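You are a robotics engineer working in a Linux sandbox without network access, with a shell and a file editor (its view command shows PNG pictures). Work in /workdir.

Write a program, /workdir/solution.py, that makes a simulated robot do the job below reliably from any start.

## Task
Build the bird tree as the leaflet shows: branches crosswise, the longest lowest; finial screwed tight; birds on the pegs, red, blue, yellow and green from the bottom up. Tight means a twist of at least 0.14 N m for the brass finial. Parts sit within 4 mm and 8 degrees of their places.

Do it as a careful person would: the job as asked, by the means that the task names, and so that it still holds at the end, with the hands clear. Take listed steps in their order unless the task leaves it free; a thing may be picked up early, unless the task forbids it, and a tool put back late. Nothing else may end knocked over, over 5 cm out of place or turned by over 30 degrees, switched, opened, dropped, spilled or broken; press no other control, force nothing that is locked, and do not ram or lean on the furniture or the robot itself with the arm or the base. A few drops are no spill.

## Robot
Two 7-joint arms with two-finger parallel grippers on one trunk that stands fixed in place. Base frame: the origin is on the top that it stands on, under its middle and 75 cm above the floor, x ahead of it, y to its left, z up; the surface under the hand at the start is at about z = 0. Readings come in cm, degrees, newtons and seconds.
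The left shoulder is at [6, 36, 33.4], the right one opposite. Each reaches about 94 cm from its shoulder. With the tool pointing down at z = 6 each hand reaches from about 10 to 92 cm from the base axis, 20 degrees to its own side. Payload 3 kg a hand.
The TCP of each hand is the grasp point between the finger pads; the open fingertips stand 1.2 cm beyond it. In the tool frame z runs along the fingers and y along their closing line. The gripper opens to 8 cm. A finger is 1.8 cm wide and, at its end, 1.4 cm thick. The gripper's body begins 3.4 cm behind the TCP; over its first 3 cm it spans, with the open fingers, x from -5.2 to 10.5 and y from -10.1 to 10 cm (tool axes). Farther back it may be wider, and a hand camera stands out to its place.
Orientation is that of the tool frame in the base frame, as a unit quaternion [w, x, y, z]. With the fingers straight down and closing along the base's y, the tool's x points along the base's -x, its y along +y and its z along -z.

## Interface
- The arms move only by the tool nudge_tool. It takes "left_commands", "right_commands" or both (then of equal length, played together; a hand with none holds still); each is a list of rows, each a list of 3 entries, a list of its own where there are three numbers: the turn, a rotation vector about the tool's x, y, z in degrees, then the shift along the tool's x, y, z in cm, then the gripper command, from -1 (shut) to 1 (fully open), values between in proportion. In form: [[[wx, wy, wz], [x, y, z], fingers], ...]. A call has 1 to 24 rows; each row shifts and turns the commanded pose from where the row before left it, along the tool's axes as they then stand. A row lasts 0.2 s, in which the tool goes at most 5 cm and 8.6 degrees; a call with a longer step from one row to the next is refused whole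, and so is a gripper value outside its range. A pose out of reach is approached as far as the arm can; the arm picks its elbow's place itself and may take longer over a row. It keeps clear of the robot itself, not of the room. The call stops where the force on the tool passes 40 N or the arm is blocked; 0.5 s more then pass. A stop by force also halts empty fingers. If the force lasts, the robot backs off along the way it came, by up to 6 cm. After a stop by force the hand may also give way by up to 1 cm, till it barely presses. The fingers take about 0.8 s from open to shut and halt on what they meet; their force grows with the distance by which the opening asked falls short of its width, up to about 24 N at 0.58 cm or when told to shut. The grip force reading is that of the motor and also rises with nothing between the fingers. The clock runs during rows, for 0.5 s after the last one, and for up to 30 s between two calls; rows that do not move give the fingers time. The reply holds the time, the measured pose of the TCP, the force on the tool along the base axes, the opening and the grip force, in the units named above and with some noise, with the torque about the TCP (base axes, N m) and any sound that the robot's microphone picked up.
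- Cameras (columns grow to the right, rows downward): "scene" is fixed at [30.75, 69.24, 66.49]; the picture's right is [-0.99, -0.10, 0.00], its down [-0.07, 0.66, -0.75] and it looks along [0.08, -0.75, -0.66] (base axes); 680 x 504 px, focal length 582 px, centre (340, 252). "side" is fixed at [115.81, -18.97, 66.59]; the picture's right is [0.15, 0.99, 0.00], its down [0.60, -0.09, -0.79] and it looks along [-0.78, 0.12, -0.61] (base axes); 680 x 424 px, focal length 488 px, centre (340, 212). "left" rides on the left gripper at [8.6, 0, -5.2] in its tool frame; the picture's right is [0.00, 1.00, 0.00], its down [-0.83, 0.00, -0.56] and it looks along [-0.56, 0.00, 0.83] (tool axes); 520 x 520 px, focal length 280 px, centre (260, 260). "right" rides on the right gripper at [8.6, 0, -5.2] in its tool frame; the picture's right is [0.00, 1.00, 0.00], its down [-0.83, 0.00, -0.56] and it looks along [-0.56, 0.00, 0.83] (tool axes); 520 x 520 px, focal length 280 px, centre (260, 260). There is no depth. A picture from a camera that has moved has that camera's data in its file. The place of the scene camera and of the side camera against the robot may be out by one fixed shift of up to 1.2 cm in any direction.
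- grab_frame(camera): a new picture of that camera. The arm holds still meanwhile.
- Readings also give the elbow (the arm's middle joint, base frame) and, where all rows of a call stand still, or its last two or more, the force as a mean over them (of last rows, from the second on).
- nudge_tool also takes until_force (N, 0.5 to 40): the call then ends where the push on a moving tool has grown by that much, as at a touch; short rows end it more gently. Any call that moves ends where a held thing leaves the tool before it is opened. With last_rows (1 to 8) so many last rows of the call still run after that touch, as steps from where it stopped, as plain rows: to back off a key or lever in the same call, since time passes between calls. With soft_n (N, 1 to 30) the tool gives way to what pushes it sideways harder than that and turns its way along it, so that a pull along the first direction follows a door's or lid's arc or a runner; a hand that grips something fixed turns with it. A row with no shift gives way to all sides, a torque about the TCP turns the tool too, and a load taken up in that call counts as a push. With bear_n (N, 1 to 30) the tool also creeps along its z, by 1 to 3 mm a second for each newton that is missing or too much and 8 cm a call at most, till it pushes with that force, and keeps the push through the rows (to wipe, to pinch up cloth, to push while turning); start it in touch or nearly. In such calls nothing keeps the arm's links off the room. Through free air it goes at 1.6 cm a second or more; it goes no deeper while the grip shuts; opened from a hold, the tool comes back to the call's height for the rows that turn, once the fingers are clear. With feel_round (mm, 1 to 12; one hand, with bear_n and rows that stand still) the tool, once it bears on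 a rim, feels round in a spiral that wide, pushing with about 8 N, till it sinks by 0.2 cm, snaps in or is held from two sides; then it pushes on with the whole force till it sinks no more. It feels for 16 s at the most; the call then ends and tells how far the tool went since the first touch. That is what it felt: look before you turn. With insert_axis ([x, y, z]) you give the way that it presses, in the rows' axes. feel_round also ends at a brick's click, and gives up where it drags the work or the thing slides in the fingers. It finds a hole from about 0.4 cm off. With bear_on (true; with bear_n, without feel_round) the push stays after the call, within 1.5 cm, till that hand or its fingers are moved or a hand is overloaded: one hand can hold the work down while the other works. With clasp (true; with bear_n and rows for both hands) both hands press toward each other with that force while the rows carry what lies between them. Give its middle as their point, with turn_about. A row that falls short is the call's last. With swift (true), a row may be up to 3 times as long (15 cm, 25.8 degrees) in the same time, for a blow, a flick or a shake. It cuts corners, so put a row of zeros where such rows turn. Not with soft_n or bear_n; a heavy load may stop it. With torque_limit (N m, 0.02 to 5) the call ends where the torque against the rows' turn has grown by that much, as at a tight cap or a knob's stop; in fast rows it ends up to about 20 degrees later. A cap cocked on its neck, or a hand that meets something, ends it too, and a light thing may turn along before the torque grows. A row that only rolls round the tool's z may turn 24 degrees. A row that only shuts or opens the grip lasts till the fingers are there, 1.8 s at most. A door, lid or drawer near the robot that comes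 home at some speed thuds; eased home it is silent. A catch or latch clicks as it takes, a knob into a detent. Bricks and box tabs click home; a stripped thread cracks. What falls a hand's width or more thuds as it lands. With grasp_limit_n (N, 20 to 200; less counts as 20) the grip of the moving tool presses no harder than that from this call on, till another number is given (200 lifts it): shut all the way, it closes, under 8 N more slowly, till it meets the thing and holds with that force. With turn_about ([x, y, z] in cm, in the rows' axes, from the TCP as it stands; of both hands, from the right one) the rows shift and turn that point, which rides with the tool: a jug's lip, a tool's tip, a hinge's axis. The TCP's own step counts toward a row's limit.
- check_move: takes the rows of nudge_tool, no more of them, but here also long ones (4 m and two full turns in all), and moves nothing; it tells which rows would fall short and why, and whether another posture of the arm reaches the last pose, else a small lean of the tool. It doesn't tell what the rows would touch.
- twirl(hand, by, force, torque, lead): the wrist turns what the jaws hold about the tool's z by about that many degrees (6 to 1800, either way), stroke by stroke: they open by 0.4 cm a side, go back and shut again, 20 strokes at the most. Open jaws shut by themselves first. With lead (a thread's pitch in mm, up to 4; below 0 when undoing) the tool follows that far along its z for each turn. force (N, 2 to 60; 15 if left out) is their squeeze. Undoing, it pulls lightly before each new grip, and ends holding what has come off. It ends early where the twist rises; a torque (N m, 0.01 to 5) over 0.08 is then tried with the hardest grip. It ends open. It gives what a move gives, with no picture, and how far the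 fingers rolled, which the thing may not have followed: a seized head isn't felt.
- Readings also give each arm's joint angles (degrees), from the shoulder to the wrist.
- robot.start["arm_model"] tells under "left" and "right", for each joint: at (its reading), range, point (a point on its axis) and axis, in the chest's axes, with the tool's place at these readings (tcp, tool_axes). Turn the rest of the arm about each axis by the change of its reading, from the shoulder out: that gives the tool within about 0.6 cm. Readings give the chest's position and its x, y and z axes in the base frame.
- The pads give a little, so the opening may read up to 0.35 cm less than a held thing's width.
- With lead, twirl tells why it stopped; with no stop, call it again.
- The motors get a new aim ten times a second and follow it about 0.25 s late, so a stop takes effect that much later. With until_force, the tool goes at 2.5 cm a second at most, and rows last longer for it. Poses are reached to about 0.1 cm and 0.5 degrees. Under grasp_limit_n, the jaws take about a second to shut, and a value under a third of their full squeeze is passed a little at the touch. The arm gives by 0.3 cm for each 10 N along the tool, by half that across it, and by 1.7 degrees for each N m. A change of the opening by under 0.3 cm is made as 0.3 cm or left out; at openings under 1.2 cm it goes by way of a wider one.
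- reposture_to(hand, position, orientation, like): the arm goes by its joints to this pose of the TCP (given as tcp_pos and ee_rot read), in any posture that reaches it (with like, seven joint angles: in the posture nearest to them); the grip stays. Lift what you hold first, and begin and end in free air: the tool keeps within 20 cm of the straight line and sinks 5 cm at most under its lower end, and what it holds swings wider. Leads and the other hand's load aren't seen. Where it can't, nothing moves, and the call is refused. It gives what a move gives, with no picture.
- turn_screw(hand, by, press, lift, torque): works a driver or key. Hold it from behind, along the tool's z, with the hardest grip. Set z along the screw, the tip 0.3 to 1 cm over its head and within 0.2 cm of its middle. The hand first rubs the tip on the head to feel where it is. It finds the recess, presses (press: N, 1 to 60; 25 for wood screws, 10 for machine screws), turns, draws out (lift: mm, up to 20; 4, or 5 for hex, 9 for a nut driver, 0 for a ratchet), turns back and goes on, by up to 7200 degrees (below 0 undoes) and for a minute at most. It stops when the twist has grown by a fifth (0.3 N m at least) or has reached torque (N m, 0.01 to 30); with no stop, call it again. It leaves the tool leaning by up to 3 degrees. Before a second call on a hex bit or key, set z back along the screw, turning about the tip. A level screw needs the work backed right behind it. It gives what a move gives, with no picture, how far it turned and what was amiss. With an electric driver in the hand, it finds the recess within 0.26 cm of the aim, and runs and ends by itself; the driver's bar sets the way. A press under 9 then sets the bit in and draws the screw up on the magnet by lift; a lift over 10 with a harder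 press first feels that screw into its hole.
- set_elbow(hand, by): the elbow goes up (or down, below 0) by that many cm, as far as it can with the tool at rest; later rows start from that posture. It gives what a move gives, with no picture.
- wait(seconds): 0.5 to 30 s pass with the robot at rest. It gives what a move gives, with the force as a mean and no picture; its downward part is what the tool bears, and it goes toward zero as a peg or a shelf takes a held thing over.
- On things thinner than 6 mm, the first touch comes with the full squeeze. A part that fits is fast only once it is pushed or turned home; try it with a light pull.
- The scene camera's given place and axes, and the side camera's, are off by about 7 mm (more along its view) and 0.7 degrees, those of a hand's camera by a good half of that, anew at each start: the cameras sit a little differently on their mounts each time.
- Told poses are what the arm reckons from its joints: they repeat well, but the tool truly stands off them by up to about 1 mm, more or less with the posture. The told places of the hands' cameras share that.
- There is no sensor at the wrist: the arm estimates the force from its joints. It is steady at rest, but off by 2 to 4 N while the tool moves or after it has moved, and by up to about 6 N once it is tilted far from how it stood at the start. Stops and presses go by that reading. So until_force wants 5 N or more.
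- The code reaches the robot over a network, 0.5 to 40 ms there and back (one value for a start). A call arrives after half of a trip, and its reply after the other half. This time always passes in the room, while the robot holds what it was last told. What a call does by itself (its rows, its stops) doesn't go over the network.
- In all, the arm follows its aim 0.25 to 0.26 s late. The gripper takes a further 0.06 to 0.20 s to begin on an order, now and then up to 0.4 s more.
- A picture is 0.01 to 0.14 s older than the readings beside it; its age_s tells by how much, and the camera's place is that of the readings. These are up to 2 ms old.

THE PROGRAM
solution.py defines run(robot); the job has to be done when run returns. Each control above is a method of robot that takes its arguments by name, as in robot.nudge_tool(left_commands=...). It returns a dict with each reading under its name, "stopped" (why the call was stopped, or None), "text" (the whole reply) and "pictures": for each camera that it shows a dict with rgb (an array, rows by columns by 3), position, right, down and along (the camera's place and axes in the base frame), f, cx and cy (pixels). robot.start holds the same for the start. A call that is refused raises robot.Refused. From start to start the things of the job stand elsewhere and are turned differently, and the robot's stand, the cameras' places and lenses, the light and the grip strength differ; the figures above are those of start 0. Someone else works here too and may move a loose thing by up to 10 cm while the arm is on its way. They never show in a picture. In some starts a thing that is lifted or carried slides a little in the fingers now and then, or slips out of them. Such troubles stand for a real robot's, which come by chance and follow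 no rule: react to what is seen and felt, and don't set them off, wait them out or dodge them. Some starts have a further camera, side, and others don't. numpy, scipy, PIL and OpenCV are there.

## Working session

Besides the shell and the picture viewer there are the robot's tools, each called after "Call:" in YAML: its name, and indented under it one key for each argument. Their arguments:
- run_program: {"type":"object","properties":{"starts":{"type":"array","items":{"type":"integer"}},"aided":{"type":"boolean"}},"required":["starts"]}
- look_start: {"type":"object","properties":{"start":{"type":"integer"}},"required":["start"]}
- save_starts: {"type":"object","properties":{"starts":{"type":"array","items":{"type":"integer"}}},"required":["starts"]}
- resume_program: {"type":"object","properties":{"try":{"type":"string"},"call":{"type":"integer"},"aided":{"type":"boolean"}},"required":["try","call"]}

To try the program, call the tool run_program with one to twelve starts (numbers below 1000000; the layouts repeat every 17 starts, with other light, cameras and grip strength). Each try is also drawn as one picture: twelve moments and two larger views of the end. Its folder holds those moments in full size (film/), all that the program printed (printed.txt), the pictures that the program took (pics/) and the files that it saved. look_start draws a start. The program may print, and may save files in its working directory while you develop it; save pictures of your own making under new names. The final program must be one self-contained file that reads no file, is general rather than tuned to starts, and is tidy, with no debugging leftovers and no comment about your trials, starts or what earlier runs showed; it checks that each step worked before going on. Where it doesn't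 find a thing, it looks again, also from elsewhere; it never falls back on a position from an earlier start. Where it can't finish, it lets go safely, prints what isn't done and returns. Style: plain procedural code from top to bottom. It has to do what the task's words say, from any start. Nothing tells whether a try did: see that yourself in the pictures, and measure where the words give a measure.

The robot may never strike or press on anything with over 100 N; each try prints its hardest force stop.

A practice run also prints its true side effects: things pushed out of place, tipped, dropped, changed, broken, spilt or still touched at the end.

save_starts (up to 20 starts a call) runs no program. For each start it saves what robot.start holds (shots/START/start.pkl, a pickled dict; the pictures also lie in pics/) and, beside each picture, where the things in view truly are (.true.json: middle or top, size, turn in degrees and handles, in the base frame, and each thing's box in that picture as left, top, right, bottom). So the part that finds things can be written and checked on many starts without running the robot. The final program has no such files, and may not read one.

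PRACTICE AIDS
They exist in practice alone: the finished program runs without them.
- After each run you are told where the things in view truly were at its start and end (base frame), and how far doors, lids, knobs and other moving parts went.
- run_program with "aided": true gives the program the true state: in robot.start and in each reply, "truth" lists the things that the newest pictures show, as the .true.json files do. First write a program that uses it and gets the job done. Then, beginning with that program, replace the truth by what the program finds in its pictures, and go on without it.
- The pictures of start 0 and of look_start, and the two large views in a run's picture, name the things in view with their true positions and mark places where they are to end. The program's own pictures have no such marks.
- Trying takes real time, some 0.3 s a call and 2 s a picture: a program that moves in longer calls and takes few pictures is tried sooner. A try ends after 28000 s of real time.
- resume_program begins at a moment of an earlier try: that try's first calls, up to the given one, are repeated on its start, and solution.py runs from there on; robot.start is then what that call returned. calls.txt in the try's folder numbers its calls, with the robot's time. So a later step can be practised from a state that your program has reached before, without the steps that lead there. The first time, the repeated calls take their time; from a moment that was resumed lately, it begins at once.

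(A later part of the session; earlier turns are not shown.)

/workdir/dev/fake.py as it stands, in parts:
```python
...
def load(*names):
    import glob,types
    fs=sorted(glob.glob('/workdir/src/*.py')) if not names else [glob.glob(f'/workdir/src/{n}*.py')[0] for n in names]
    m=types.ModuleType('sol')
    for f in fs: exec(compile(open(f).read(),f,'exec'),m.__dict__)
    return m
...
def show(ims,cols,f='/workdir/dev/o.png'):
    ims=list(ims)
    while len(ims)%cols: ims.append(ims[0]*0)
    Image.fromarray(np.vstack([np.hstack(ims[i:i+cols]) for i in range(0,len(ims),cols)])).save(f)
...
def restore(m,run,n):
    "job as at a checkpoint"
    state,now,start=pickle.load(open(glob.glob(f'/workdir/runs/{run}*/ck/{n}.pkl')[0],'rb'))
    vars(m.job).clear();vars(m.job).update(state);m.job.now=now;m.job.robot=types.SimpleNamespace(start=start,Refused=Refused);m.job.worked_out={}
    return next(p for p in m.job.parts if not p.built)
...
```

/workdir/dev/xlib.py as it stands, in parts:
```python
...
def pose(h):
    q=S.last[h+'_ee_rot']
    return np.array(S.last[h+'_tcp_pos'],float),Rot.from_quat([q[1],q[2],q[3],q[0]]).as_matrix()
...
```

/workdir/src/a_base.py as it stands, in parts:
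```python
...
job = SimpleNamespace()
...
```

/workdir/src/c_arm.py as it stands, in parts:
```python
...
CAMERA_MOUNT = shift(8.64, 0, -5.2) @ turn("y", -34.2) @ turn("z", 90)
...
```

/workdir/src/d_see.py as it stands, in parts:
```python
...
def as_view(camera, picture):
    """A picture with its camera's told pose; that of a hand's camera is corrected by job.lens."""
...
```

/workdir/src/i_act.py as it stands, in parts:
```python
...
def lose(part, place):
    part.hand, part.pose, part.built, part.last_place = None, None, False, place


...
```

```bash
cd /workdir; cat dev/hooks.py; cat dev/fake.py
```

```text
# ======== practice hooks
import pickle as _pk, time as _tm, os as _os, traceback as _tb
np.set_printoptions(precision=2, suppress=True, linewidth=200)
_D = SimpleNamespace(n=0, k=0, truth={}, t0=_tm.time(), log=open('log.txt', 'w'), quiet=0)
def _say(*a): print(f"[{_D.n} {job.now['time']:.0f}s]", *a, file=_D.log, flush=True)
class _Proxy:
    def __init__(s, r, start): s._r, s.start, s.Refused = r, start, r.Refused
    def __getattr__(s, name):
        def f(**kw):
            r = getattr(s._r, name)(**kw); _D.n += 1
            if r.get('truth'): _D.truth = r['truth']
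            heard = [l for l in r['text'].split('\n') if 'heard' in l or l.startswith(('stopped:', 'fingers rolled'))]
            if name == 'twirl': _say('   twirl', kw['by'], r['text'][:60], '|', r.get('stopped'), tool_pose(kw['hand'])[2, 3].round(2), r[kw['hand'] + '_tcp_pos'], r[kw['hand'] + '_width'])
            if r.get('stopped') or heard: _say('   !', name, (r.get('stopped') or '')[:110], heard or '')
            return r
        return f
def _true(part, pose):
    T = _D.truth.get('things', []) if isinstance(_D.truth, dict) else _D.truth
    if not T or pose is None: return ''
    off = {'stem': (0, 0, 10), 'branch': (0, 0, .925), 'finial': (0, 0, 1.5), None: (0, 0, 2.6)}.get(part.kind, (-.39, 0, 1.86) if part.kind in BIRD_COLOURS else (0, 0, 1.6))
    c = apply(pose, np.array([off]))[0]; t = min(T, key=lambda t: norm(c - t['centre']))
    if norm(c - t['centre']) > 1.5: return ''
    return f"err{c - t['centre']} l{lean_of(pose):.1f}/{t['tilt']} h{heading_of(pose[:, 0]):.0f}/{t['yaw']}"
def _desc(T):
    T = inv(job.site) @ T
    return f"({T[0,3]:.1f} {T[1,3]:.1f} {T[2,3]:.1f} h{heading_of(np.cross(T[:3,1],[0,0,-1])):.0f} t{np.degrees(np.arctan2(-T[2,0],-T[2,2])):.0f} r{np.degrees(np.arcsin(T[2,1])):.0f})"
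def _overlay(shape, seen, v, covers, size=260):
    c = apply(seen, shape.middle[None])[0]; half = min(norm(shape.corners - shape.middle, axis=1).max() * 1.3, 12)
    x = project(v, c[None], np.eye(4))[0]; w = min(half / max(c[2], 1) * v.focal, 260); k = size / 2 / w
    if w == 260: x = v.centre
    A = np.array([[k, 0, size / 2 - k * x[0]], [0, k, size / 2 - k * x[1]]])
    im = cv2.warpAffine(v.rgb, A, (size, size), flags=cv2.INTER_CUBIC); im = (255 * (np.clip(im, 0, 255) / 255) ** .75).astype(np.uint8)
    p, n, wt, o = visible_edges(shape, v, seen, covers)
    for q, oo in zip(project(v, p, inv(seen)) @ A[:, :2].T + A[:, 2], o):
        cv2.circle(im, tuple(int(a) for a in np.rint(q * 8)), 4, (0, 255, 255) if oo else (255, 0, 255), -1, cv2.LINE_AA, 3)
    return im
def _state(): return {k: v for k, v in vars(job).items() if k not in ('robot', 'debug_fits', 'debug_plan', 'worked_out', 'now')}
def _pic(tag, part, poses, views):
    _os.makedirs('ov', exist_ok=True); _D.k += 1
    ims = [_overlay(part.shape, inv(eye_of(v)) @ P, v, covers_for(part, P)(v)) for P, v in zip(poses, views)]
    cv2.imwrite(f'ov/{_D.n:04d}_{tag}_{part.kind}.jpg', np.hstack(ims)[..., ::-1])
def _keep(tag, part, views, **more):
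    "the inputs of a fit, to repeat it offline"
    _os.makedirs('fits', exist_ok=True)
    slim = [{k: (x.astype(np.uint8) if k == 'rgb' else x) for k, x in vars(v).items() if k != 'kinds'} for v in views]
    for s, v in zip(slim, views): s['rgb'] = cv2.imencode('.png', np.clip(np.rint(v.rgb), 0, 255).astype(np.uint8))[1]
    parts = [{k: x for k, x in vars(p).items() if k != 'shape'} for p in job.parts]
    _pk.dump(dict(views=slim, parts=parts, index=[p is part for p in job.parts].index(True), site=job.site, lens=job.lens, cast=job.cast, leaflet=job.leaflet,
                  base=job.base.pose, truth=_D.truth, now={k: v for k, v in job.now.items() if k != 'pictures'}, **more), open(f'fits/{_D.n:04d}_{tag}.pkl', 'wb'))
def _wrap(name):
    def deco(g):
        f = globals()[name]; globals()[name] = lambda *a, **k: g(f, *a, **k)
    return deco
def _checkpoint(tag):
    _os.makedirs('ck', exist_ok=True)
    now = {k: v for k, v in job.now.items() if k != 'pictures'}
    grasps = {id(p.shape): vars(p.shape).pop('grasps', None) for p in job.parts[::-1] if hasattr(p.shape, 'grasps')}
    _pk.dump((_state(), now, {k: v for k, v in job.robot.start.items() if k != 'pictures'}), open(f'ck/{_D.n}.pkl', 'wb'))
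    for p in job.parts:
        if grasps.get(id(p.shape)) is not None: p.shape.grasps = grasps[id(p.shape)]
    _say(tag)
@_wrap('install')
def _(f, part):
    _checkpoint(f'=== {part.name} ' + ('lost' if part.pose is None else f'{(inv(job.site) @ part.pose)[:3, 3]} lean {lean_of(part.pose):.0f}') + f' real {_tm.time() - _D.t0:.0f}')
    return f(part)
@_wrap('choose_grasp')
def _(f, part, *a, **k):
    t = _tm.time(); h, g = f(part, *a, **k)
    if h is None: _say('  no grasp')
    else: _say(f'  grasp {h} w{g.width:.1f} g{g.cost:.1f} c{job.debug_plan[0]:.1f} {_desc(part.pose @ g.taken)} { {None: "", True: "stand", False: "lay"}[job.debug_plan[1]]} [{_tm.time() - t:.0f}s]')
    return h, g
_fits = []
@_wrap('settled')
def _(f, *a, **k):
    r = f(*a, **k); _fits.append(r[1]); return r
@_wrap('refit')
def _(f, part, views, *a):
    P = part.pose; _fits.clear(); _keep('refit', part, views); r = f(part, views, *a)
    _say(f'  refit {part.name} q{_fits[0]:.2f}/{max(_fits):.2f}', 'LOST' if part.pose is None else f'moved {(centre_of(part.shape, part.pose) - centre_of(part.shape, P))} rot {norm(rotation_between(P, part.pose)):.0f}', _true(part, part.pose))
    _pic('refit', part, [P if part.pose is None else part.pose] * len(views), views); return r
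@_wrap('fit_in_hand')
def _(f, part, views):
    P = part.in_hand; _keep('hand', part, views); q = f(part, views)
    _say(f'  in hand q{q:.2f} w{job.now[part.hand + "_width"]} d{(centre_of(part.shape, part.in_hand) - centre_of(part.shape, P))} r{rotation_between(inv(part.in_hand), inv(P))}', _true(part, views[-1].tool @ part.in_hand))
    _pic('hand', part, [v.tool @ part.in_hand for v in views], views); return q
@_wrap('fit_mate')
def _(f, part, views):
    m = mate_of(part); P = m.pose; _keep('mate', part, views); q = f(part, views); tip = np.array([[0, 0, 20. * (m.kind == 'stem') + 4 * (m.kind is None)]])
    _say(f'  mate q{q:.2f} d{(apply(m.pose, tip) - apply(P, tip))[0]} r{rotation_between(P, m.pose)}', _true(m, m.pose))
    _pic('mate', m, [m.pose] * len(views), views); return q
@_wrap('is_seated')
def _(f, part, views, *a):
    _keep('seat', part, views); g = globals(); fp = g['fit_pose']; got = []
    g['fit_pose'] = lambda *a, **k: (got.append(fp(*a, **k)), got[-1])[1]
    r = f(part, views, *a); g['fit_pose'] = fp; P, q = got[-1]; seat = mate_of(part).pose @ inv(mate_of(part).seat) @ part.seat
    _say(f'  seated {r} q{q:.2f} d{centre_of(part.shape, P) - centre_of(part.shape, seat)} r{rotation_between(seat, P)}', _true(part, P))
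    _pic('seat', part, [P] * len(views), views); return r
@_wrap('feel_to')
def _(f, hand, goal, *a):
    r = f(hand, goal, *a); _say(f'  feel {_desc(goal)} short {r:.2f} off {(tool_pose(hand) - goal)[:3, 3]} F {job.now[hand + "_ft_force"]} w{job.now[hand + "_width"]}'); return r
@_wrap('mount')
def _(f, part):
    _checkpoint('  mount'); return f(part)
@_wrap('choose_seat')
def _(f, part, *a, **k):
    s, d = f(part, *a, **k); _say('  seat', None if s is None else f'{_desc(s @ inv(part.in_hand))} drop {d:.1f}'); return s, d
_print = print
def print(*a, **k):
    _print(*a, **k)
    if 'file' not in k: _say('  SETBACK', *a)
@_wrap('branch_sag')
def _(f, part, seat, view):
    _keep('sag', part, [view], seat=seat); r = f(part, seat, view); _say(f'  sag {r:.2f}'); return r
@_wrap('look_over')
def _(f):
    _checkpoint('=== look over'); return f()
for _n in ('put_down', 'search', 'screw_tight'):
    @_wrap(_n)
    def _(f, part, *a, _n=_n):
        _say(' ', _n); r = f(part, *a); _say(' ', _n, 'done', r, '' if part.hand is None else tool_pose(part.hand)[:3, 3]); return r
_run = run
def run(robot):
    try:
        if 'arm_model' in robot.start and robot.start['time'] == 0 or not _RESUME: _run(_Proxy(robot, robot.start))
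        else:
            state, now, start = _pk.load(open('/workdir/runs/%s/ck/%d.pkl' % _RESUME, 'rb'))
            vars(job).update(state); job.now = now; job.robot = _Proxy(robot, start); _D.n = _RESUME[1]; job.worked_out = {}; job.failed = []; job.tried = None; job.base.seat = job.site
            for p in job.parts:
                if p.built and not hasattr(p, 'seat'): p.seat = p.pose
            g = globals(); g['wake_up'] = lambda r: None; g['prepare'] = lambda: None
            g['experiment']() if 'experiment' in g else _run(None)
    except Exception: _say(_tb.format_exc()); raise
    finally: _say('END real', round(_tm.time() - _D.t0), 'cpu', round(_tm.process_time()), 'MB', __import__('resource').getrusage(0).ru_maxrss // 1024, [p.name for p in job.parts if not p.built])
def _one_thread():
    import ctypes
    cv2.setNumThreads(1)
        for f in ('scipy_openblas_set_num_threads64_', 'scipy_openblas_set_num_threads', 'openblas_set_num_threads'):
            if hasattr(ctypes.CDLL(lib), f): getattr(ctypes.CDLL(lib), f)(1)
try: _one_thread()
except Exception: pass
import pickle,sys,importlib.util,subprocess,numpy as np
class Refused(Exception): pass
class Fake:
    Refused=Refused
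    def __init__(s,i): s.start=pickle.load(open(f'/workdir/shots/{i}/start.pkl','rb'))
def load(*names):
    import glob,types
    fs=sorted(glob.glob('/workdir/src/*.py')) if not names else [glob.glob(f'/workdir/src/{n}*.py')[0] for n in names]
    m=types.ModuleType('sol')
    for f in fs: exec(compile(open(f).read(),f,'exec'),m.__dict__)
    return m
import glob,types
def data(i,m):
    "loads survey data of start i into module m's job; returns dict of view lists"
    f=sorted(glob.glob(f'/workdir/runs/*_start{i}/data.pkl'))[-1]
    D=pickle.load(open(f,'rb'));r=Fake(i%17);m.wake_up(r);m.job.site=D.pop('site')
    for k in D: D[k]=[types.SimpleNamespace(**{**v,'rgb':v['rgb'].astype(np.float32),'kinds':{}}) for v in D[k]]
    for vs in D.values():
        for v in vs:
            if v.camera in m.HANDS:
                t=v.told@np.linalg.inv(m.CAMERA_MOUNT);t[:3,3]=v.tool[:3,3];v.tool=t;v.told=t@m.CAMERA_MOUNT;v.opening=8.0
    return D
import cv2
from PIL import Image
def logviews(m,run):
    out=[]
    for tag,cam,r in pickle.load(open(f'/workdir/runs/{run}/log.pkl','rb')):
        p=r['pictures'][cam];R=np.stack([p['right'],p['down'],p['along']],1)@m.CAMERA_MOUNT[:3,:3].T
        m.job.now[cam+'_tcp_pos']=p['position']-R@m.CAMERA_MOUNT[:3,3]-{'left':np.array([.08,-.055,0]),'right':np.array([-.07,-.06,.03])}.get(cam,0)
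        v=m.as_view(cam,r['pictures'][cam]);v.tag=tag;out.append(v)
    return out
def overlay(m,shape,seen,v,size=300,half=None,covers=(),centre=None):
    c=m.apply(seen,(shape.corners.mean(0) if centre is None else np.array(centre))[None])[0]
    if half is None: half=np.linalg.norm(shape.corners-shape.corners.mean(0),axis=1).max()*1.25
    x=m.project(v,c[None],np.eye(4))[0];w=half/max(c[2],1)*v.focal;k=size/2/w
    A=np.array([[k,0,size/2-k*x[0]],[0,k,size/2-k*x[1]]])
    im=cv2.warpAffine(v.rgb,A,(size,size),flags=cv2.INTER_CUBIC);im=(255*(np.clip(im,0,255)/255)**.75).astype(np.uint8)
    p,n,wt,o=m.visible_edges(shape,v,seen,covers)
    for q,oo in zip(m.project(v,p,np.linalg.inv(seen))@A[:,:2].T+A[:,2],o):
        cv2.circle(im,tuple(int(a) for a in np.rint(q*8)),5,(0,255,255) if oo else (255,0,255),-1,cv2.LINE_AA,3)
    return im
def show(ims,cols,f='/workdir/dev/o.png'):
    ims=list(ims)
    while len(ims)%cols: ims.append(ims[0]*0)
    Image.fromarray(np.vstack([np.hstack(ims[i:i+cols]) for i in range(0,len(ims),cols)])).save(f)
import json
def truth(i):
    T={}
    for f in glob.glob(f'/workdir/shots/{i%17}/pics/*.true.json'):
        for t in json.load(open(f))['things']: T[(t['name'],tuple(t['centre']))]=t
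    return list(T.values())
STARTS=[1,13,0,4,7,10,11,12]
def surveyed(i,m):
    "sets m.job up as after get_bearings; returns the views"
    fs=sorted(glob.glob(f'/workdir/runs/*_start{i}/data2.pkl'))
    if fs:
        D=pickle.load(open(fs[-1],'rb'));m.wake_up(Fake(i%17))
        for k in ('site','lens','cast','leaflet'): setattr(m.job,k,D[k])
        return [types.SimpleNamespace(**{**v,'rgb':v['rgb'].astype(np.float32),'kinds':{}}) for v in D['views']]
    D=data(i,m)
    for h in m.HANDS: m.calibrate(h,D['base_'+h]);m.calibrate(h,[v for v in D['base_'+h]+D['table']+D['over'] if v.camera==h]);m.balance_colours(h,D['base_'+h])
    m.locate_leaflet(D['table']+D['over'][1:3])
    return D['table']+D['base_left']+D['base_right']
def restore(m,run,n):
    "job as at a checkpoint"
    state,now,start=pickle.load(open(glob.glob(f'/workdir/runs/{run}*/ck/{n}.pkl')[0],'rb'))
    vars(m.job).clear();vars(m.job).update(state);m.job.now=now;m.job.robot=types.SimpleNamespace(start=start,Refused=Refused);m.job.worked_out={}
    return next(p for p in m.job.parts if not p.built)
def refit_case(m,run,name,kit=[]):
    "job as at a kept fit; gives the part, the views and the record"
    D=pickle.load(open(glob.glob(f'/workdir/runs/{run}*/fits/{name}*.pkl')[0],'rb'));J=m.job
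    for k in ('site','lens','cast','leaflet','now'): setattr(J,k,D[k])
    if not kit: kit+=m.kit()
    J.parts=[types.SimpleNamespace(shape=k.shape,**p) for k,p in zip(kit,D['parts'])]
    J.base=types.SimpleNamespace(kind=None,shape=m.base_shape(),pose=D['base'],seat=J.site)
    V=[types.SimpleNamespace(**{**v,'rgb':(v['rgb'] if v['rgb'].ndim==3 else cv2.imdecode(v['rgb'],1)).astype(np.float32),'kinds':{}}) for v in D['views']]
    return J.parts[D['index']],V,D
```

```bash
cd /workdir; ls runs | tail -30; ls runs/015_start31 runs/015_start31/ck; cat dev/lg.sh; cat dev/sm.py; cd dev; ./lg.sh 015_start31 300 560 200 | head -60; cat t.py
```

```text
007_start1
008_start1
009_start1
010_start1
010_start13
011_start0
011_start10
011_start11
011_start12
011_start4
011_start7
012_start14
012_start15
012_start16
012_start2
012_start3
012_start5
012_start6
012_start8
012_start9
013_start1
014_start1
015_start17
015_start19
015_start20
015_start21
015_start23
015_start24
015_start27
015_start31
runs/015_start31:
calls.txt
ck
film
film.png
fits
log.txt
ov
pics
printed.txt
solution.py

runs/015_start31/ck:
140.pkl
211.pkl
281.pkl
353.pkl
370.pkl
388.pkl
401.pkl
417.pkl
427.pkl
59.pkl
69.pkl
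#!/bin/bash
# lg.sh run_start from to  : log lines between calls, without the touch stops
awk -F'[[ ]' -v a=$2 -v b=$3 '$2>=a && $2<=b' /workdir/runs/$1*/log.txt | grep -v "changed by as much" | sed -E 's/ +/ /g; s/\[ /[/g; s/ [0-9]+s\]/]/; s/([ [-])0\./\1./g' | cut -c1-${4:-170}
"sm.py runprefix: per part, the trials of each mount, put-downs (P), searches (S), pick-ups (g) and setbacks (!)"
import sys,glob,re
for d in sorted(glob.glob(f'/workdir/runs/{sys.argv[1]}*')):
    out=[];inm=False
    for l in open(d+'/log.txt'):
        b=l.split('] ',1)[-1].strip()
        if b.startswith('==='):
            n=b[4:].split(' [')[0].split(' lost')[0].replace(' cm branch','br').replace('spacer ','sp').replace('first ','1').replace('second ','2').replace(' bird','');out.append([n[:7]]);inm=False
        elif b=='mount': out[-1].append(0);inm=True
        elif b.startswith('feel') and inm: k=max(i for i,x in enumerate(out[-1]) if isinstance(x,int));out[-1][k]+=1
        elif b=='put_down': out[-1].append('P');inm=False
        elif b=='search': out[-1].append('S');inm=False
        elif b.startswith('grasp'): inm=False
        elif b.startswith('SETBACK') and out: out[-1].append('!')
        elif b.startswith('seated False'): out[-1].append('?')
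    print(d.split('/')[-1],' '.join(p[0]+':'+''.join(f'{x},' if isinstance(x,int) and x else '' if x==0 else x for x in p[1:]).rstrip(',')[:30] for p in out))
[302] feel (-.1 .7 12.9 h-91 t-91 r0) short .98 off [-.03 .06 .98] F [-.5, -1.3, 4.3] w1.12
[303] in hand q0.69 w1.12 d[.01 .03 -. ] r[-3.26 -1.14 -.11] err[-.01 .1 -.1 ] l0.9/2 h-93/-92.0
[306] feel (-.2 .6 12.9 h-91 t-91 r0) short .99 off [.06 -.01 .99] F [.2, -2.2, 3.1] w1.12
[307] in hand q0.63 w1.12 d[.01 -.01 -.01] r[1.9 -.89 -.16] err[.05 .12 -.08] l0.7/2 h-88/-92.0
[310] feel (-.1 .5 12.9 h-91 t-91 r0) short 1.03 off [-.06 . 1.03] F [1.0, -2.0, 3.9] w1.12
[311] in hand q0.64 w1.12 d[.01 -.01 -.01] r[1. -1.19 -.15] err[-.01 .11 -.05] l1.0/2 h-89/-92.0
[314] feel (0.1 .5 12.9 h-91 t-91 r0) short .86 off [-.01 -.13 .85] F [.0, -2.1, 3.2] w1.12
[315] in hand q0.61 w1.12 d[.02 -.01 -.01] r[1.67 -1.06 -.23] err[.09 .08 -.02] l0.9/2 h-88/-92.0
[318] feel (0.3 .6 12.9 h-91 t-91 r0) short .99 off [. .09 .99] F [.1, -3.6, 4.4] w1.12
[319] in hand q0.63 w1.12 d[.01 .02 -.01] r[-2.17 -.57 -.23] err[.06 .13 -.09] l0.8/2 h-92/-92.0
[322] feel (0.2 .8 12.9 h-91 t-91 r0) short 1.00 off [-.03 -.04 1. ] F [.0, -2.3, 3.4] w1.12
[323] in hand q0.63 w1.12 d[.02 -.01 -.01] r[1.69 -1.08 -.23] err[-. .06 -.07] l1.3/2 h-88/-92.0
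[326] feel (0.0 .9 12.9 h-91 t-91 r0) short .98 off [.02 -.03 .98] F [.6, -1.9, 3.2] w1.12
[327] in hand q0.63 w1.12 d[.01 -. -.01] r[.9 -1.16 -.22] err[-.02 .06 -.09] l1.0/2 h-89/-92.0
[330] feel (-.1 .8 12.9 h-91 t-91 r0) short 1.00 off [-.01 .06 1. ] F [.4, -1.1, 1.4] w1.12
[331] in hand q0.64 w1.12 d[.01 .01 -.01] r[-.67 -.12 -.13] err[-.04 .13 -.08] l0.4/3 h-91/-92.0
[334] feel (-.3 .7 12.9 h-91 t-91 r0) short 1.01 off [.04 .02 1.01] F [.1, -2.5, 3.0] w1.12
[335] in hand q0.66 w1.12 d[.02 . -.01] r[.28 -1.07 -.21] err[-. .14 -.06] l1.0/2 h-90/-92.0
[338] feel (-.3 .5 12.9 h-91 t-91 r0) short 1.01 off [-.09 -.02 1.01] F [.0, -.8, 4.1] w1.12
[339] in hand q0.63 w1.12 d[.02 -. -.03] r[.66 -1.25 -.21] err[-.03 .13 -.06] l1.1/2 h-89/-92.0
[342] feel (-.1 .4 12.9 h-91 t-91 r0) short 1.01 off [.02 -.01 1.01] F [-1.7, -2.2, 2.5] w1.12
[343] in hand q0.62 w1.12 d[.02 . . ] r[.27 -.97 -.22] err[-. .07 -.06] l0.8/2 h-90/-92.0
[346] feel (0.0 .3 12.9 h-91 t-91 r0) short .79 off [.03 -.03 .79] F [-.2, -2.7, 3.0] w1.12
[347] in hand q0.71 w1.12 d[.02 .02 -.01] r[-1.53 -.71 -.19] err[.07 .13 -.07] l0.5/2 h-92/-92.0
[350] feel (0.2 .4 12.9 h-91 t-91 r0) short 1.00 off [.02 .01 1. ] F [.9, -2.6, 3.1] w1.12
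[351] in hand q0.65 w1.12 d[.02 .05 -.11] r[-5.14 .58 -.41] err[-.01 .28 -.07] l0.4/3 h-96/-92.0
[352] SETBACK stem: it would not go on
[353] mount
[353] seat None
[353] put_down
[357] feel (-8.8 29.6 2.5 h-60 t-1 r0) short .00 off [.04 .05 .15] F [-1.1, -.1, 2.9] w1.12
[359] put_down done None 
[359] grasp left w1.2 g1.1 c5.2 (-8.8 29.6 2.7 h-60 t0 r-1) [1s]
[365] refit stem q0.80/0.80 moved [.01 .01 -.13] rot 1 err[.01 .05 -.02] l89.9/90 h23/-126.0
[365] grasp left w1.2 g1.1 c5.0 (-8.8 29.7 2.6 h-60 t-0 r-0) [0s]
[367] feel (-8.8 29.7 2.6 h-60 t-0 r-0) short .00 off [-.03 . .02] F [-.1, 1.1, .2] w3.04
[370] in hand q0.94 w1.12 d[-. -.01 -.1 ] r[.1 .25 -.07] err[-.01 .08 .04] l89.6/90 h0/35.0
[370] mount
[370] seat (0.0 .8 11.8 h-90 t-90 r-0) drop .0
[376] in hand q0.92 w1.12 d[-.01 . -.02] r[-.02 .11 .02] err[.03 .08 .01] l0.3/0 h-90/-91.0
[376] mate q0.92 d[.02 -. -.03] r[. . .02] 
[376] seat (0.0 .7 11.8 h-90 t-90 r-0) drop .0
[379] feel (0.0 .7 12.9 h-90 t-90 r-0) short .00 off [.02 .03 .02] F [-.3, 4.1, .7] w1.12
[380] in hand q0.91 w1.12 d[-. . -.01] r[. -.12 -.11] err[.05 .16 .01] l0.1/0 h-90/-91.0
[381] feel (0.0 .7 11.5 h-90 t-90 r-0) short .00 off [-. -.01 .28] F [.4, 3.4, 5.9] w1.12
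[388] mate q0.95 d[-.01 . .01] r[. . .05] 
[388] seated True q0.66 d[-.02 .01 -.06] r[-.33 .12 -.54] err[-. .04 -.07] l0.3/0 h-1/-90.0
[388] === spacer 1 [6.9 13.32 1.2 ] lean 0 real 817
[388] grasp right w3.0 g0.5 c4.8 (6.5 13.6 3.8 h-30 t-52 r0) [2s]
[396] refit spacer 1 q0.80/0.80 moved [-.01 -. . ] rot 0 err[-.02 . . ] l0.0/0 h0/-9.0
[396] grasp right w3.0 g0.5 c4.4 (6.5 13.6 3.8 h-30 t-52 r0) [0s]
[398] feel (6.5 13.6 3.8 h-30 t-52 r0) short .00 off [. -.04 . ] F [.0, -1.6, 3.5] w4.82
[401] in hand q0.67 w2.74 d[.02 -. .03] r[-.04 -.81 -.68] err[.04 -.05 -.02] l0.7/0 h0/-8.0
[401] mount
[401] seat (-.0 .5 6.6 h-90 t-53 r-1) drop 7.0
[405] in hand q0.58 w2.74 d[-.01 . -. ] r[.05 -.45 -1.13] err[-.04 .01 -.09] l1.0/1 h-59/-69.0
[405] mate q0.67 d[-.01 -.02 -.1 ] r[.26 -.15 -.93] err[.01 .01 -.1 ] l0.3/0 h-1/-90.0
[405] seat (0.0 .6 6.5 h-92 t-53 r-2) drop 7.0
[408] feel (-.0 .5 22.5 h-92 t-53 r-2) short .00 off [.07 .01 -.04] F [1.0, -.8, 1.5] w2.74
[409] in hand q0.61 w2.74 d[-.01 .01 -.01] r[.05 .47 1.26] err[-.05 -.02 -.05] l1.1/2 h-62/-70.0
import sys,time;sys.path.insert(0,'/workdir/dev')
from fake import *
np.set_printoptions(precision=1,suppress=True,linewidth=170)
m=load();O=[]
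for i in ([int(a) for a in sys.argv[1:]] or range(17)):
    V=surveyed(i,m);J=m.job
    t1=time.time();J.parts=m.kit();m.find_parts(J.parts,V)
    pickle.dump((J.site,J.leaflet,[p.pose for p in J.parts]),open(f'/workdir/dev/survey{i}.pkl','wb'))
    T=truth(i);s=f"{i} stem{(np.linalg.inv(J.site)@J.parts[0].pose)[1,2]:.0f} t{time.time()-t1:.0f} minq {min(p.quality for p in J.parts if p.pose is not None):.2f}"
    for p in J.parts:
        if p.pose is None: s+=f' [{p.name} MISSING]';continue
        c=m.apply(p.pose,np.array([[-.39,0,1.86]]))[0] if p.kind in m.BIRD_COLOURS else m.centre_of(p.shape,p.pose)
        t=min(T,key=lambda t:np.linalg.norm(c[:2]-t['centre'][:2]));e=np.linalg.norm(c[:2]-t['centre'][:2])
        l=m.lean_of(p.pose);dy=(m.heading_of(p.pose[:,0])-t['yaw']+90+180)%360-180 if p.kind in m.BIRD_COLOURS and l<5 else 0
        if p.name=='finial': s+=f' fin l{l:.0f};';continue
        if p.name in('15 cm branch','stem'): continue
        if e>.25 or abs(l-t['tilt'])>4 or abs(dy)>6 or p.quality<.62: s+=f" {p.kind[:3]} q{p.quality:.2f} e{e:.1f} l{l:.0f}/{t['tilt']} y{dy:.0f};"
    print(s,flush=True)
```

```bash
cd /workdir; cd dev; ./lg.sh 015_start31 410 560 200 | head -30; ls ../runs/015_start31/pics | wc -l; ls ../runs/015_start31/pics | head -5; sed -n 425,470p ../runs/015_start31/calls.txt | cut -c1-200; ls ../runs/015_start31/pics | grep png | sed -n 95,150p | tr '\n' ' '
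```

```text
[411] feel (0.0 .5 13.5 h-92 t-53 r-2) short .00 off [-.03 -.09 -.04] F [-.7, -1.4, 3.8] w2.74
[417] mate q0.74 d[.05 .01 .1 ] r[-.3 .25 1.08] err[.02 -.03 -. ] l0.1/0 h0/-90.0
[417] seated True q0.73 d[.01 -.01 -.04] r[-.03 .08 . ] err[.02 -.05 -.04] l0.2/0 h0/-66.0
[417] === 23 cm branch [-5.51 -29.99 1.21] lean 0 real 887
[417] grasp right w1.8 g1.0 c4.1 (-5.5 -32.7 2.9 h90 t-30 r-0) [1s]
[422] refit 23 cm branch q0.78/0.78 moved [.02 .01 -.02] rot 0 err[.01 . -.09] l0.1/0 h90/90.0
[422] grasp right w1.8 g1.0 c3.9 (-5.5 -32.7 2.9 h90 t-30 r-0) [1s]
[424] feel (-5.5 -32.7 2.9 h90 t-30 r-0) short .00 off [-.01 -.04 -. ] F [-1.7, .5, -.4] w3.63
[427] in hand q0.70 w1.72 d[.03 -.04 .04] r[.03 . -.29] err[.01 .1 -.06] l0.1/0 h90/90.0
[427] mount
[427] seat (-.0 2.8 8.9 h-90 t-30 r-0) drop 6.0
[428] ! reposture_to stopped (right hand): the held thing left the tool; the commanded pose is now the measured one 
[428] SETBACK 23 cm branch: stopped (right hand): the held thing left the tool; the commanded pose is now the measured one
[429] search
[502] SETBACK 23 cm branch: it was not found
[502] search
1212
000_left.json
000_left.png
000_right.json
000_right.png
000_scene.json
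425 499.7 s nudge_tool
426 500.8 s nudge_tool
427 500.8 s grab_frame
428 502.9 s reposture_to
429 504.0 s nudge_tool
430 505.8 s reposture_to
431 505.8 s grab_frame
432 507.9 s reposture_to
433 507.9 s grab_frame
434 510.2 s reposture_to
435 510.3 s grab_frame
436 512.1 s reposture_to
437 512.1 s grab_frame
438 518.6 s reposture_to
439 521.3 s reposture_to
440 521.3 s grab_frame
441 522.8 s reposture_to
442 522.9 s grab_frame
443 524.8 s reposture_to
444 524.8 s grab_frame
445 526.1 s reposture_to
446 526.1 s grab_frame
447 528.8 s reposture_to
448 531.1 s reposture_to
449 531.1 s grab_frame
450 532.4 s reposture_to
451 532.5 s grab_frame
452 534.7 s reposture_to
453 535.8 s reposture_to
454 535.8 s grab_frame
455 537.6 s reposture_to
456 539.2 s reposture_to
457 539.3 s grab_frame
458 541.2 s reposture_to
459 541.2 s grab_frame
460 542.5 s reposture_to
461 542.5 s grab_frame
462 548.6 s reposture_to
463 551.7 s reposture_to
464 552.7 s reposture_to
465 552.8 s grab_frame
466 555.2 s reposture_to
467 555.2 s grab_frame
468 556.7 s reposture_to
469 556.8 s grab_frame
470 558.3 s reposture_to
1124_right.png 1126_right.png 1129_right.png 1131_right.png 1133_right.png 1135_right.png 1137_right.png 1139_right.png 1142_right.png 1144_right.png 1146_right.png 1148_right.png 114_right.png 1150_right.png 1152_right.png 1155_left.png 1157_left.png 1159_left.png 1161_left.png 1164_right.png 1166_right.png 1169_right.png 1172_right.png 1174_right.png 1176_right.png 1180_left.png 1182_left.png 1184_left.png 1186_left.png 1188_left.png 118_right.png 1190_left.png 1193_right.png 1196_right.png 1199_right.png 1201_right.png 1204_right.png 1206_right.png 1208_right.png 1210_right.png 1212_right.png 1214_right.png 1216_right.png 1218_right.png 1220_right.png 1222_right.png 1224_right.png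 1226_right.png 1229_left.png 1231_left.png 1233_left.png 1235_left.png 1238_right.png 123_right.png 1240_right.png 1243_right.png 
```

```bash
cd /workdir; ls runs/015_start31/pics | grep png | sort -n | awk -F_ '$1>=415 && $1<=510' | tr '\n' ' '; cat runs/015_start31/pics/$(ls runs/015_start31/pics | grep json | sort -n | awk -F_ '$1>=428' | head -1); grep -c grab_frame runs/015_start31/calls.txt
```

```text
416_left.png 421_left.png 425_left.png 431_right.png 433_right.png 438_right.png 440_right.png 443_right.png 447_right.png 453_right.png 455_right.png 459_right.png 461_right.png 466_right.png 470_right.png 472_right.png 474_right.png 476_right.png 480_left.png 482_left.png 484_left.png 486_left.png 489_right.png 491_right.png 494_right.png 497_right.png 499_right.png 501_right.png 506_left.png 508_left.png 510_left.png {"position": [56.84, 1.39, 18.05], "right": [-0.5003, -0.8658, -0.0024], "down": [-0.8226, 0.4761, -0.311], "along": [0.2704, -0.1537, -0.9504], "f": 280.0, "cx": 260.0, "cy": 260.0, "age_s": 0.032}602
```

```bash
cd /workdir/dev; cat >> fake.py <<'EOF'
def call_views(m,run,a,b):
    "the hand pictures of calls a..b of a run as views (job must be restored)"
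    d=glob.glob(f'/workdir/runs/{run}*')[0]
    calls=[int(l.split()[0]) for l in open(d+'/calls.txt') if 'grab_frame' in l]
    pics=sorted([f for f in glob.glob(d+'/pics/*.png') if not f.split('/')[-1].startswith('000')],key=lambda f:int(f.split('/')[-1].split('_')[0]))
    out=[]
    for c,f in zip(calls,pics):
        cam=f.split('_')[-1][:-4]
        if a<=c<=b and cam in m.HANDS:
            p=json.load(open(f[:-4]+'.json'));p['rgb']=np.array(Image.open(f).convert('RGB'))
            R=np.stack([p['right'],p['down'],p['along']],1)@m.CAMERA_MOUNT[:3,:3].T
            m.job.now[cam+'_tcp_pos']=p['position']-R@m.CAMERA_MOUNT[:3,3]-{'left':np.array([.08,-.055,0]),'right':np.array([-.07,-.06,.03])}[cam]*0
            v=m.as_view(cam,p);v.call=c;out.append(v)
    return out
EOF
cat > d9.py <<'EOF'
from fake import *
m=load();p=restore(m,'015_start31',427);m.lose(p,p.pose[:3,3]);m.job.now['right_width']=4
V=call_views(m,'015_start31',429,440)
show([np.clip(v.rgb,0,255).astype(np.uint8) for v in V[:4]],2)
EOF
python d9.py
```

```text
(no output)
```

View /workdir/dev/o.png

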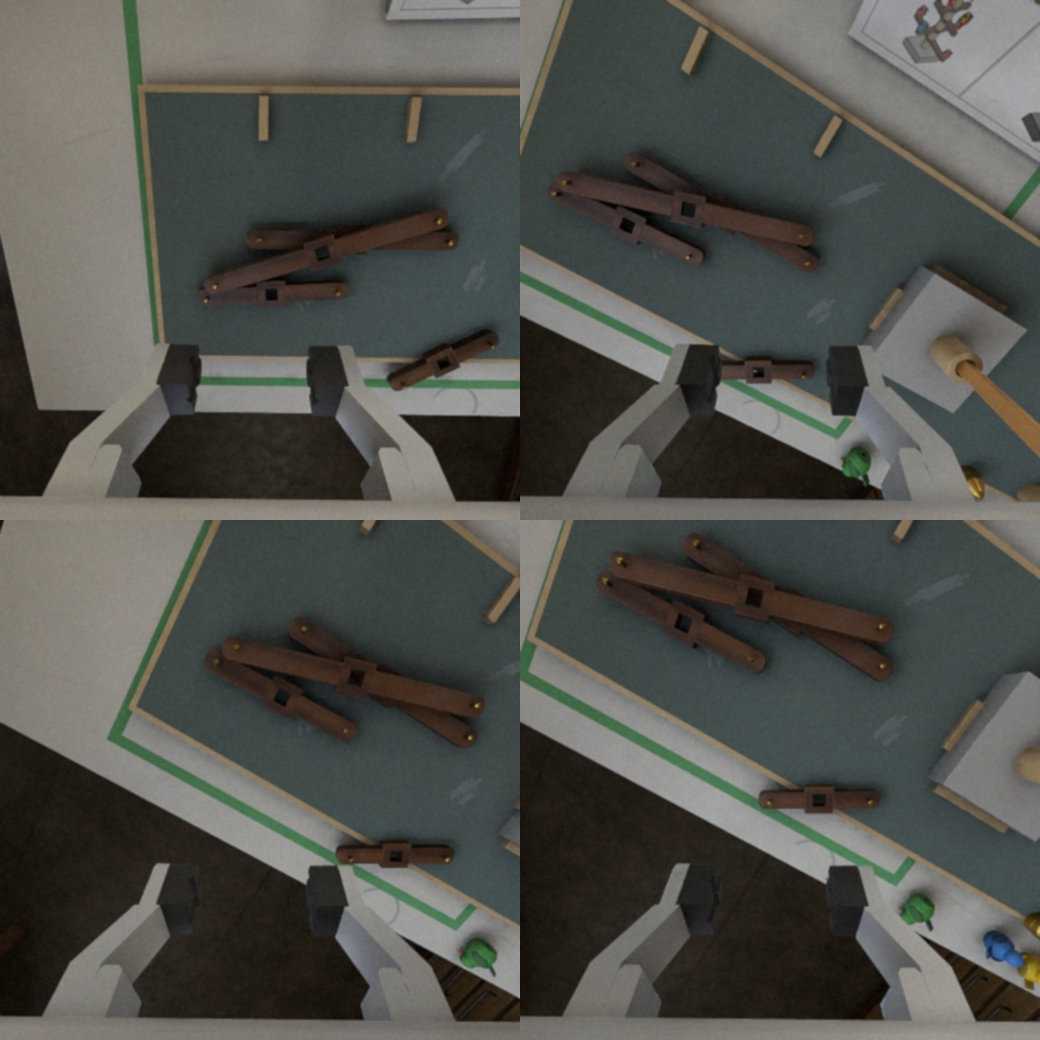

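```bash
cd /workdir/dev; cat ed.py; grep -h -B3 -A6 "left the tool\|slipped" ../runs/01[345]*/log.txt | grep -v "changed by" | cut -c1-170 | head -70
```

```text
def ed(name,*pairs):
    import glob
    p=glob.glob(f'/workdir/src/{name}*.py')[0] if len(name)==1 else name;s=open(p).read()
    for a,b in zip(pairs[::2],pairs[1::2]):
        assert s.count(a)==1,(s.count(a),a)
        s=s.replace(a,b)
    open(p,'w').write(s)
[69 116s]   in hand q0.63 w1.15 d[-0.02  0.01 -0.22] r[-0.05  0.07  0.02] err[-0.02 -0.1  -0.02] l89.7/90 h179/-180.0
[69 116s]   mount
[69 116s]   seat (0.0 0.6 11.8 h-90 t-90 r0) drop 0.0
[70 116s]    ! reposture_to stopped (right hand): the held thing left the tool; the commanded pose is now the measured one ['heard: thud']
[70 118s]   SETBACK stopped (right hand): the held thing left the tool; the commanded pose is now the measured one
[71 119s]   search
[79 125s]   search done None 
[79 125s]   grasp right w1.2 g0.8 c3.0 (7.4 -24.3 3.2 h172 t20 r1)  [0s]
[84 132s]   refit stem q0.69/0.69 moved [-0.06 -0.03  0.04] rot 1 err[ 0.03 -0.03 -0.07] l90.1/90 h69/-110.0
[84 132s]   grasp right w1.2 g0.8 c3.1 (7.4 -24.4 3.2 h172 t20 r0)  [0s]
[86 136s]   feel (7.4 -24.4 3.2 h172 t20 r0) short 0.00 off [-0.05 -0.01  0.01] F [1.1, -1.2, 0.8] w2.99
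--
[145 239s]   in hand q0.77 w1.73 d[0.01 0.03 0.06] r[-0.4   0.29  0.11] err[ 0.05 -0.02 -0.08] l1.2/0 h90/90.0
[145 239s]   mount
[145 239s]   seat (0.0 2.8 8.8 h-91 t-30 r0) drop 6.0
[146 239s]    ! reposture_to stopped (right hand): the held thing left the tool; the commanded pose is now the measured one 
[146 241s]   SETBACK stopped (right hand): the held thing left the tool; the commanded pose is now the measured one
[147 243s]   search
[155 249s]   search done None 
[155 249s]   grasp right w1.8 g1.8 c5.1 (3.6 -31.3 3.8 h126 t-20 r11)  [1s]
[160 259s]   refit 23 cm branch q0.78/0.78 moved [ 0.02  0.01 -0.03] rot 2 err[ 0.03 -0.01 -0.2 ] l0.4/0 h126/126.0
[160 259s]   grasp right w1.8 g1.8 c5.3 (3.7 -31.3 3.8 h126 t-20 r9)  [0s]
[163 264s]   feel (3.7 -31.3 3.8 h126 t-20 r9) short 0.00 off [-0.05  0.01  0.03] F [0.2, -0.7, 0.7] w2.99
--
[102 156s]   refit spacer 1 q0.78/0.78 moved [ 0.05 -0.    0.  ] rot 0 err[ 0.04 -0.04  0.  ] l0.0/0 h0/-103.0
[102 156s]   grasp right w3.0 g0.5 c4.5 (7.3 14.9 3.8 h150 t-45 r0)  [0s]
[104 161s]   feel (7.3 14.9 3.8 h150 t-45 r0) short 0.00 off [0.02 0.05 0.03] F [1.2, -1.0, 1.9] w4.85
[106 163s]    ! nudge_tool stopped in row 3 (right hand): the held thing left the tool; the commanded pose is now the measured one 
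[106 164s]   SETBACK spacer 1: stopped in row 3 (right hand): the held thing left the tool; the commanded pose is now the measured one
[107 165s]   search
[117 180s]   search done None 
[117 180s]   grasp right w3.0 g0.5 c4.7 (6.4 15.5 3.8 h-30 t-45 r0)  [2s]
[122 189s]   refit spacer 1 q0.83/0.83 moved [0.05 0.01 0.  ] rot 0 err[0.12 0.02 0.  ] l0.0/0 h0/-96.0
[122 189s]   grasp right w3.0 g0.5 c4.5 (6.4 15.5 3.8 h-30 t-45 r0)  [0s]
[124 194s]   feel (6.4 15.5 3.8 h-30 t-45 r0) short 0.00 off [ 0.05  0.01 -0.01] F [-1.9, -1.2, 1.3] w4.8
--
[427 501s]   in hand q0.70 w1.72 d[ 0.03 -0.04  0.04] r[ 0.03  0.   -0.29] err[ 0.01  0.1  -0.06] l0.1/0 h90/90.0
[427 501s]   mount
[427 501s]   seat (-0.0 2.8 8.9 h-90 t-30 r-0) drop 6.0
[428 501s]    ! reposture_to stopped (right hand): the held thing left the tool; the commanded pose is now the measured one 
[428 503s]   SETBACK 23 cm branch: stopped (right hand): the held thing left the tool; the commanded pose is now the measured one
[429 504s]   search
[502 594s]   SETBACK 23 cm branch: it was not found
[502 594s]   search
[575 687s]   SETBACK 23 cm branch: it was not found
[575 687s]   search
[648 783s]   SETBACK 23 cm branch: it was not found
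```

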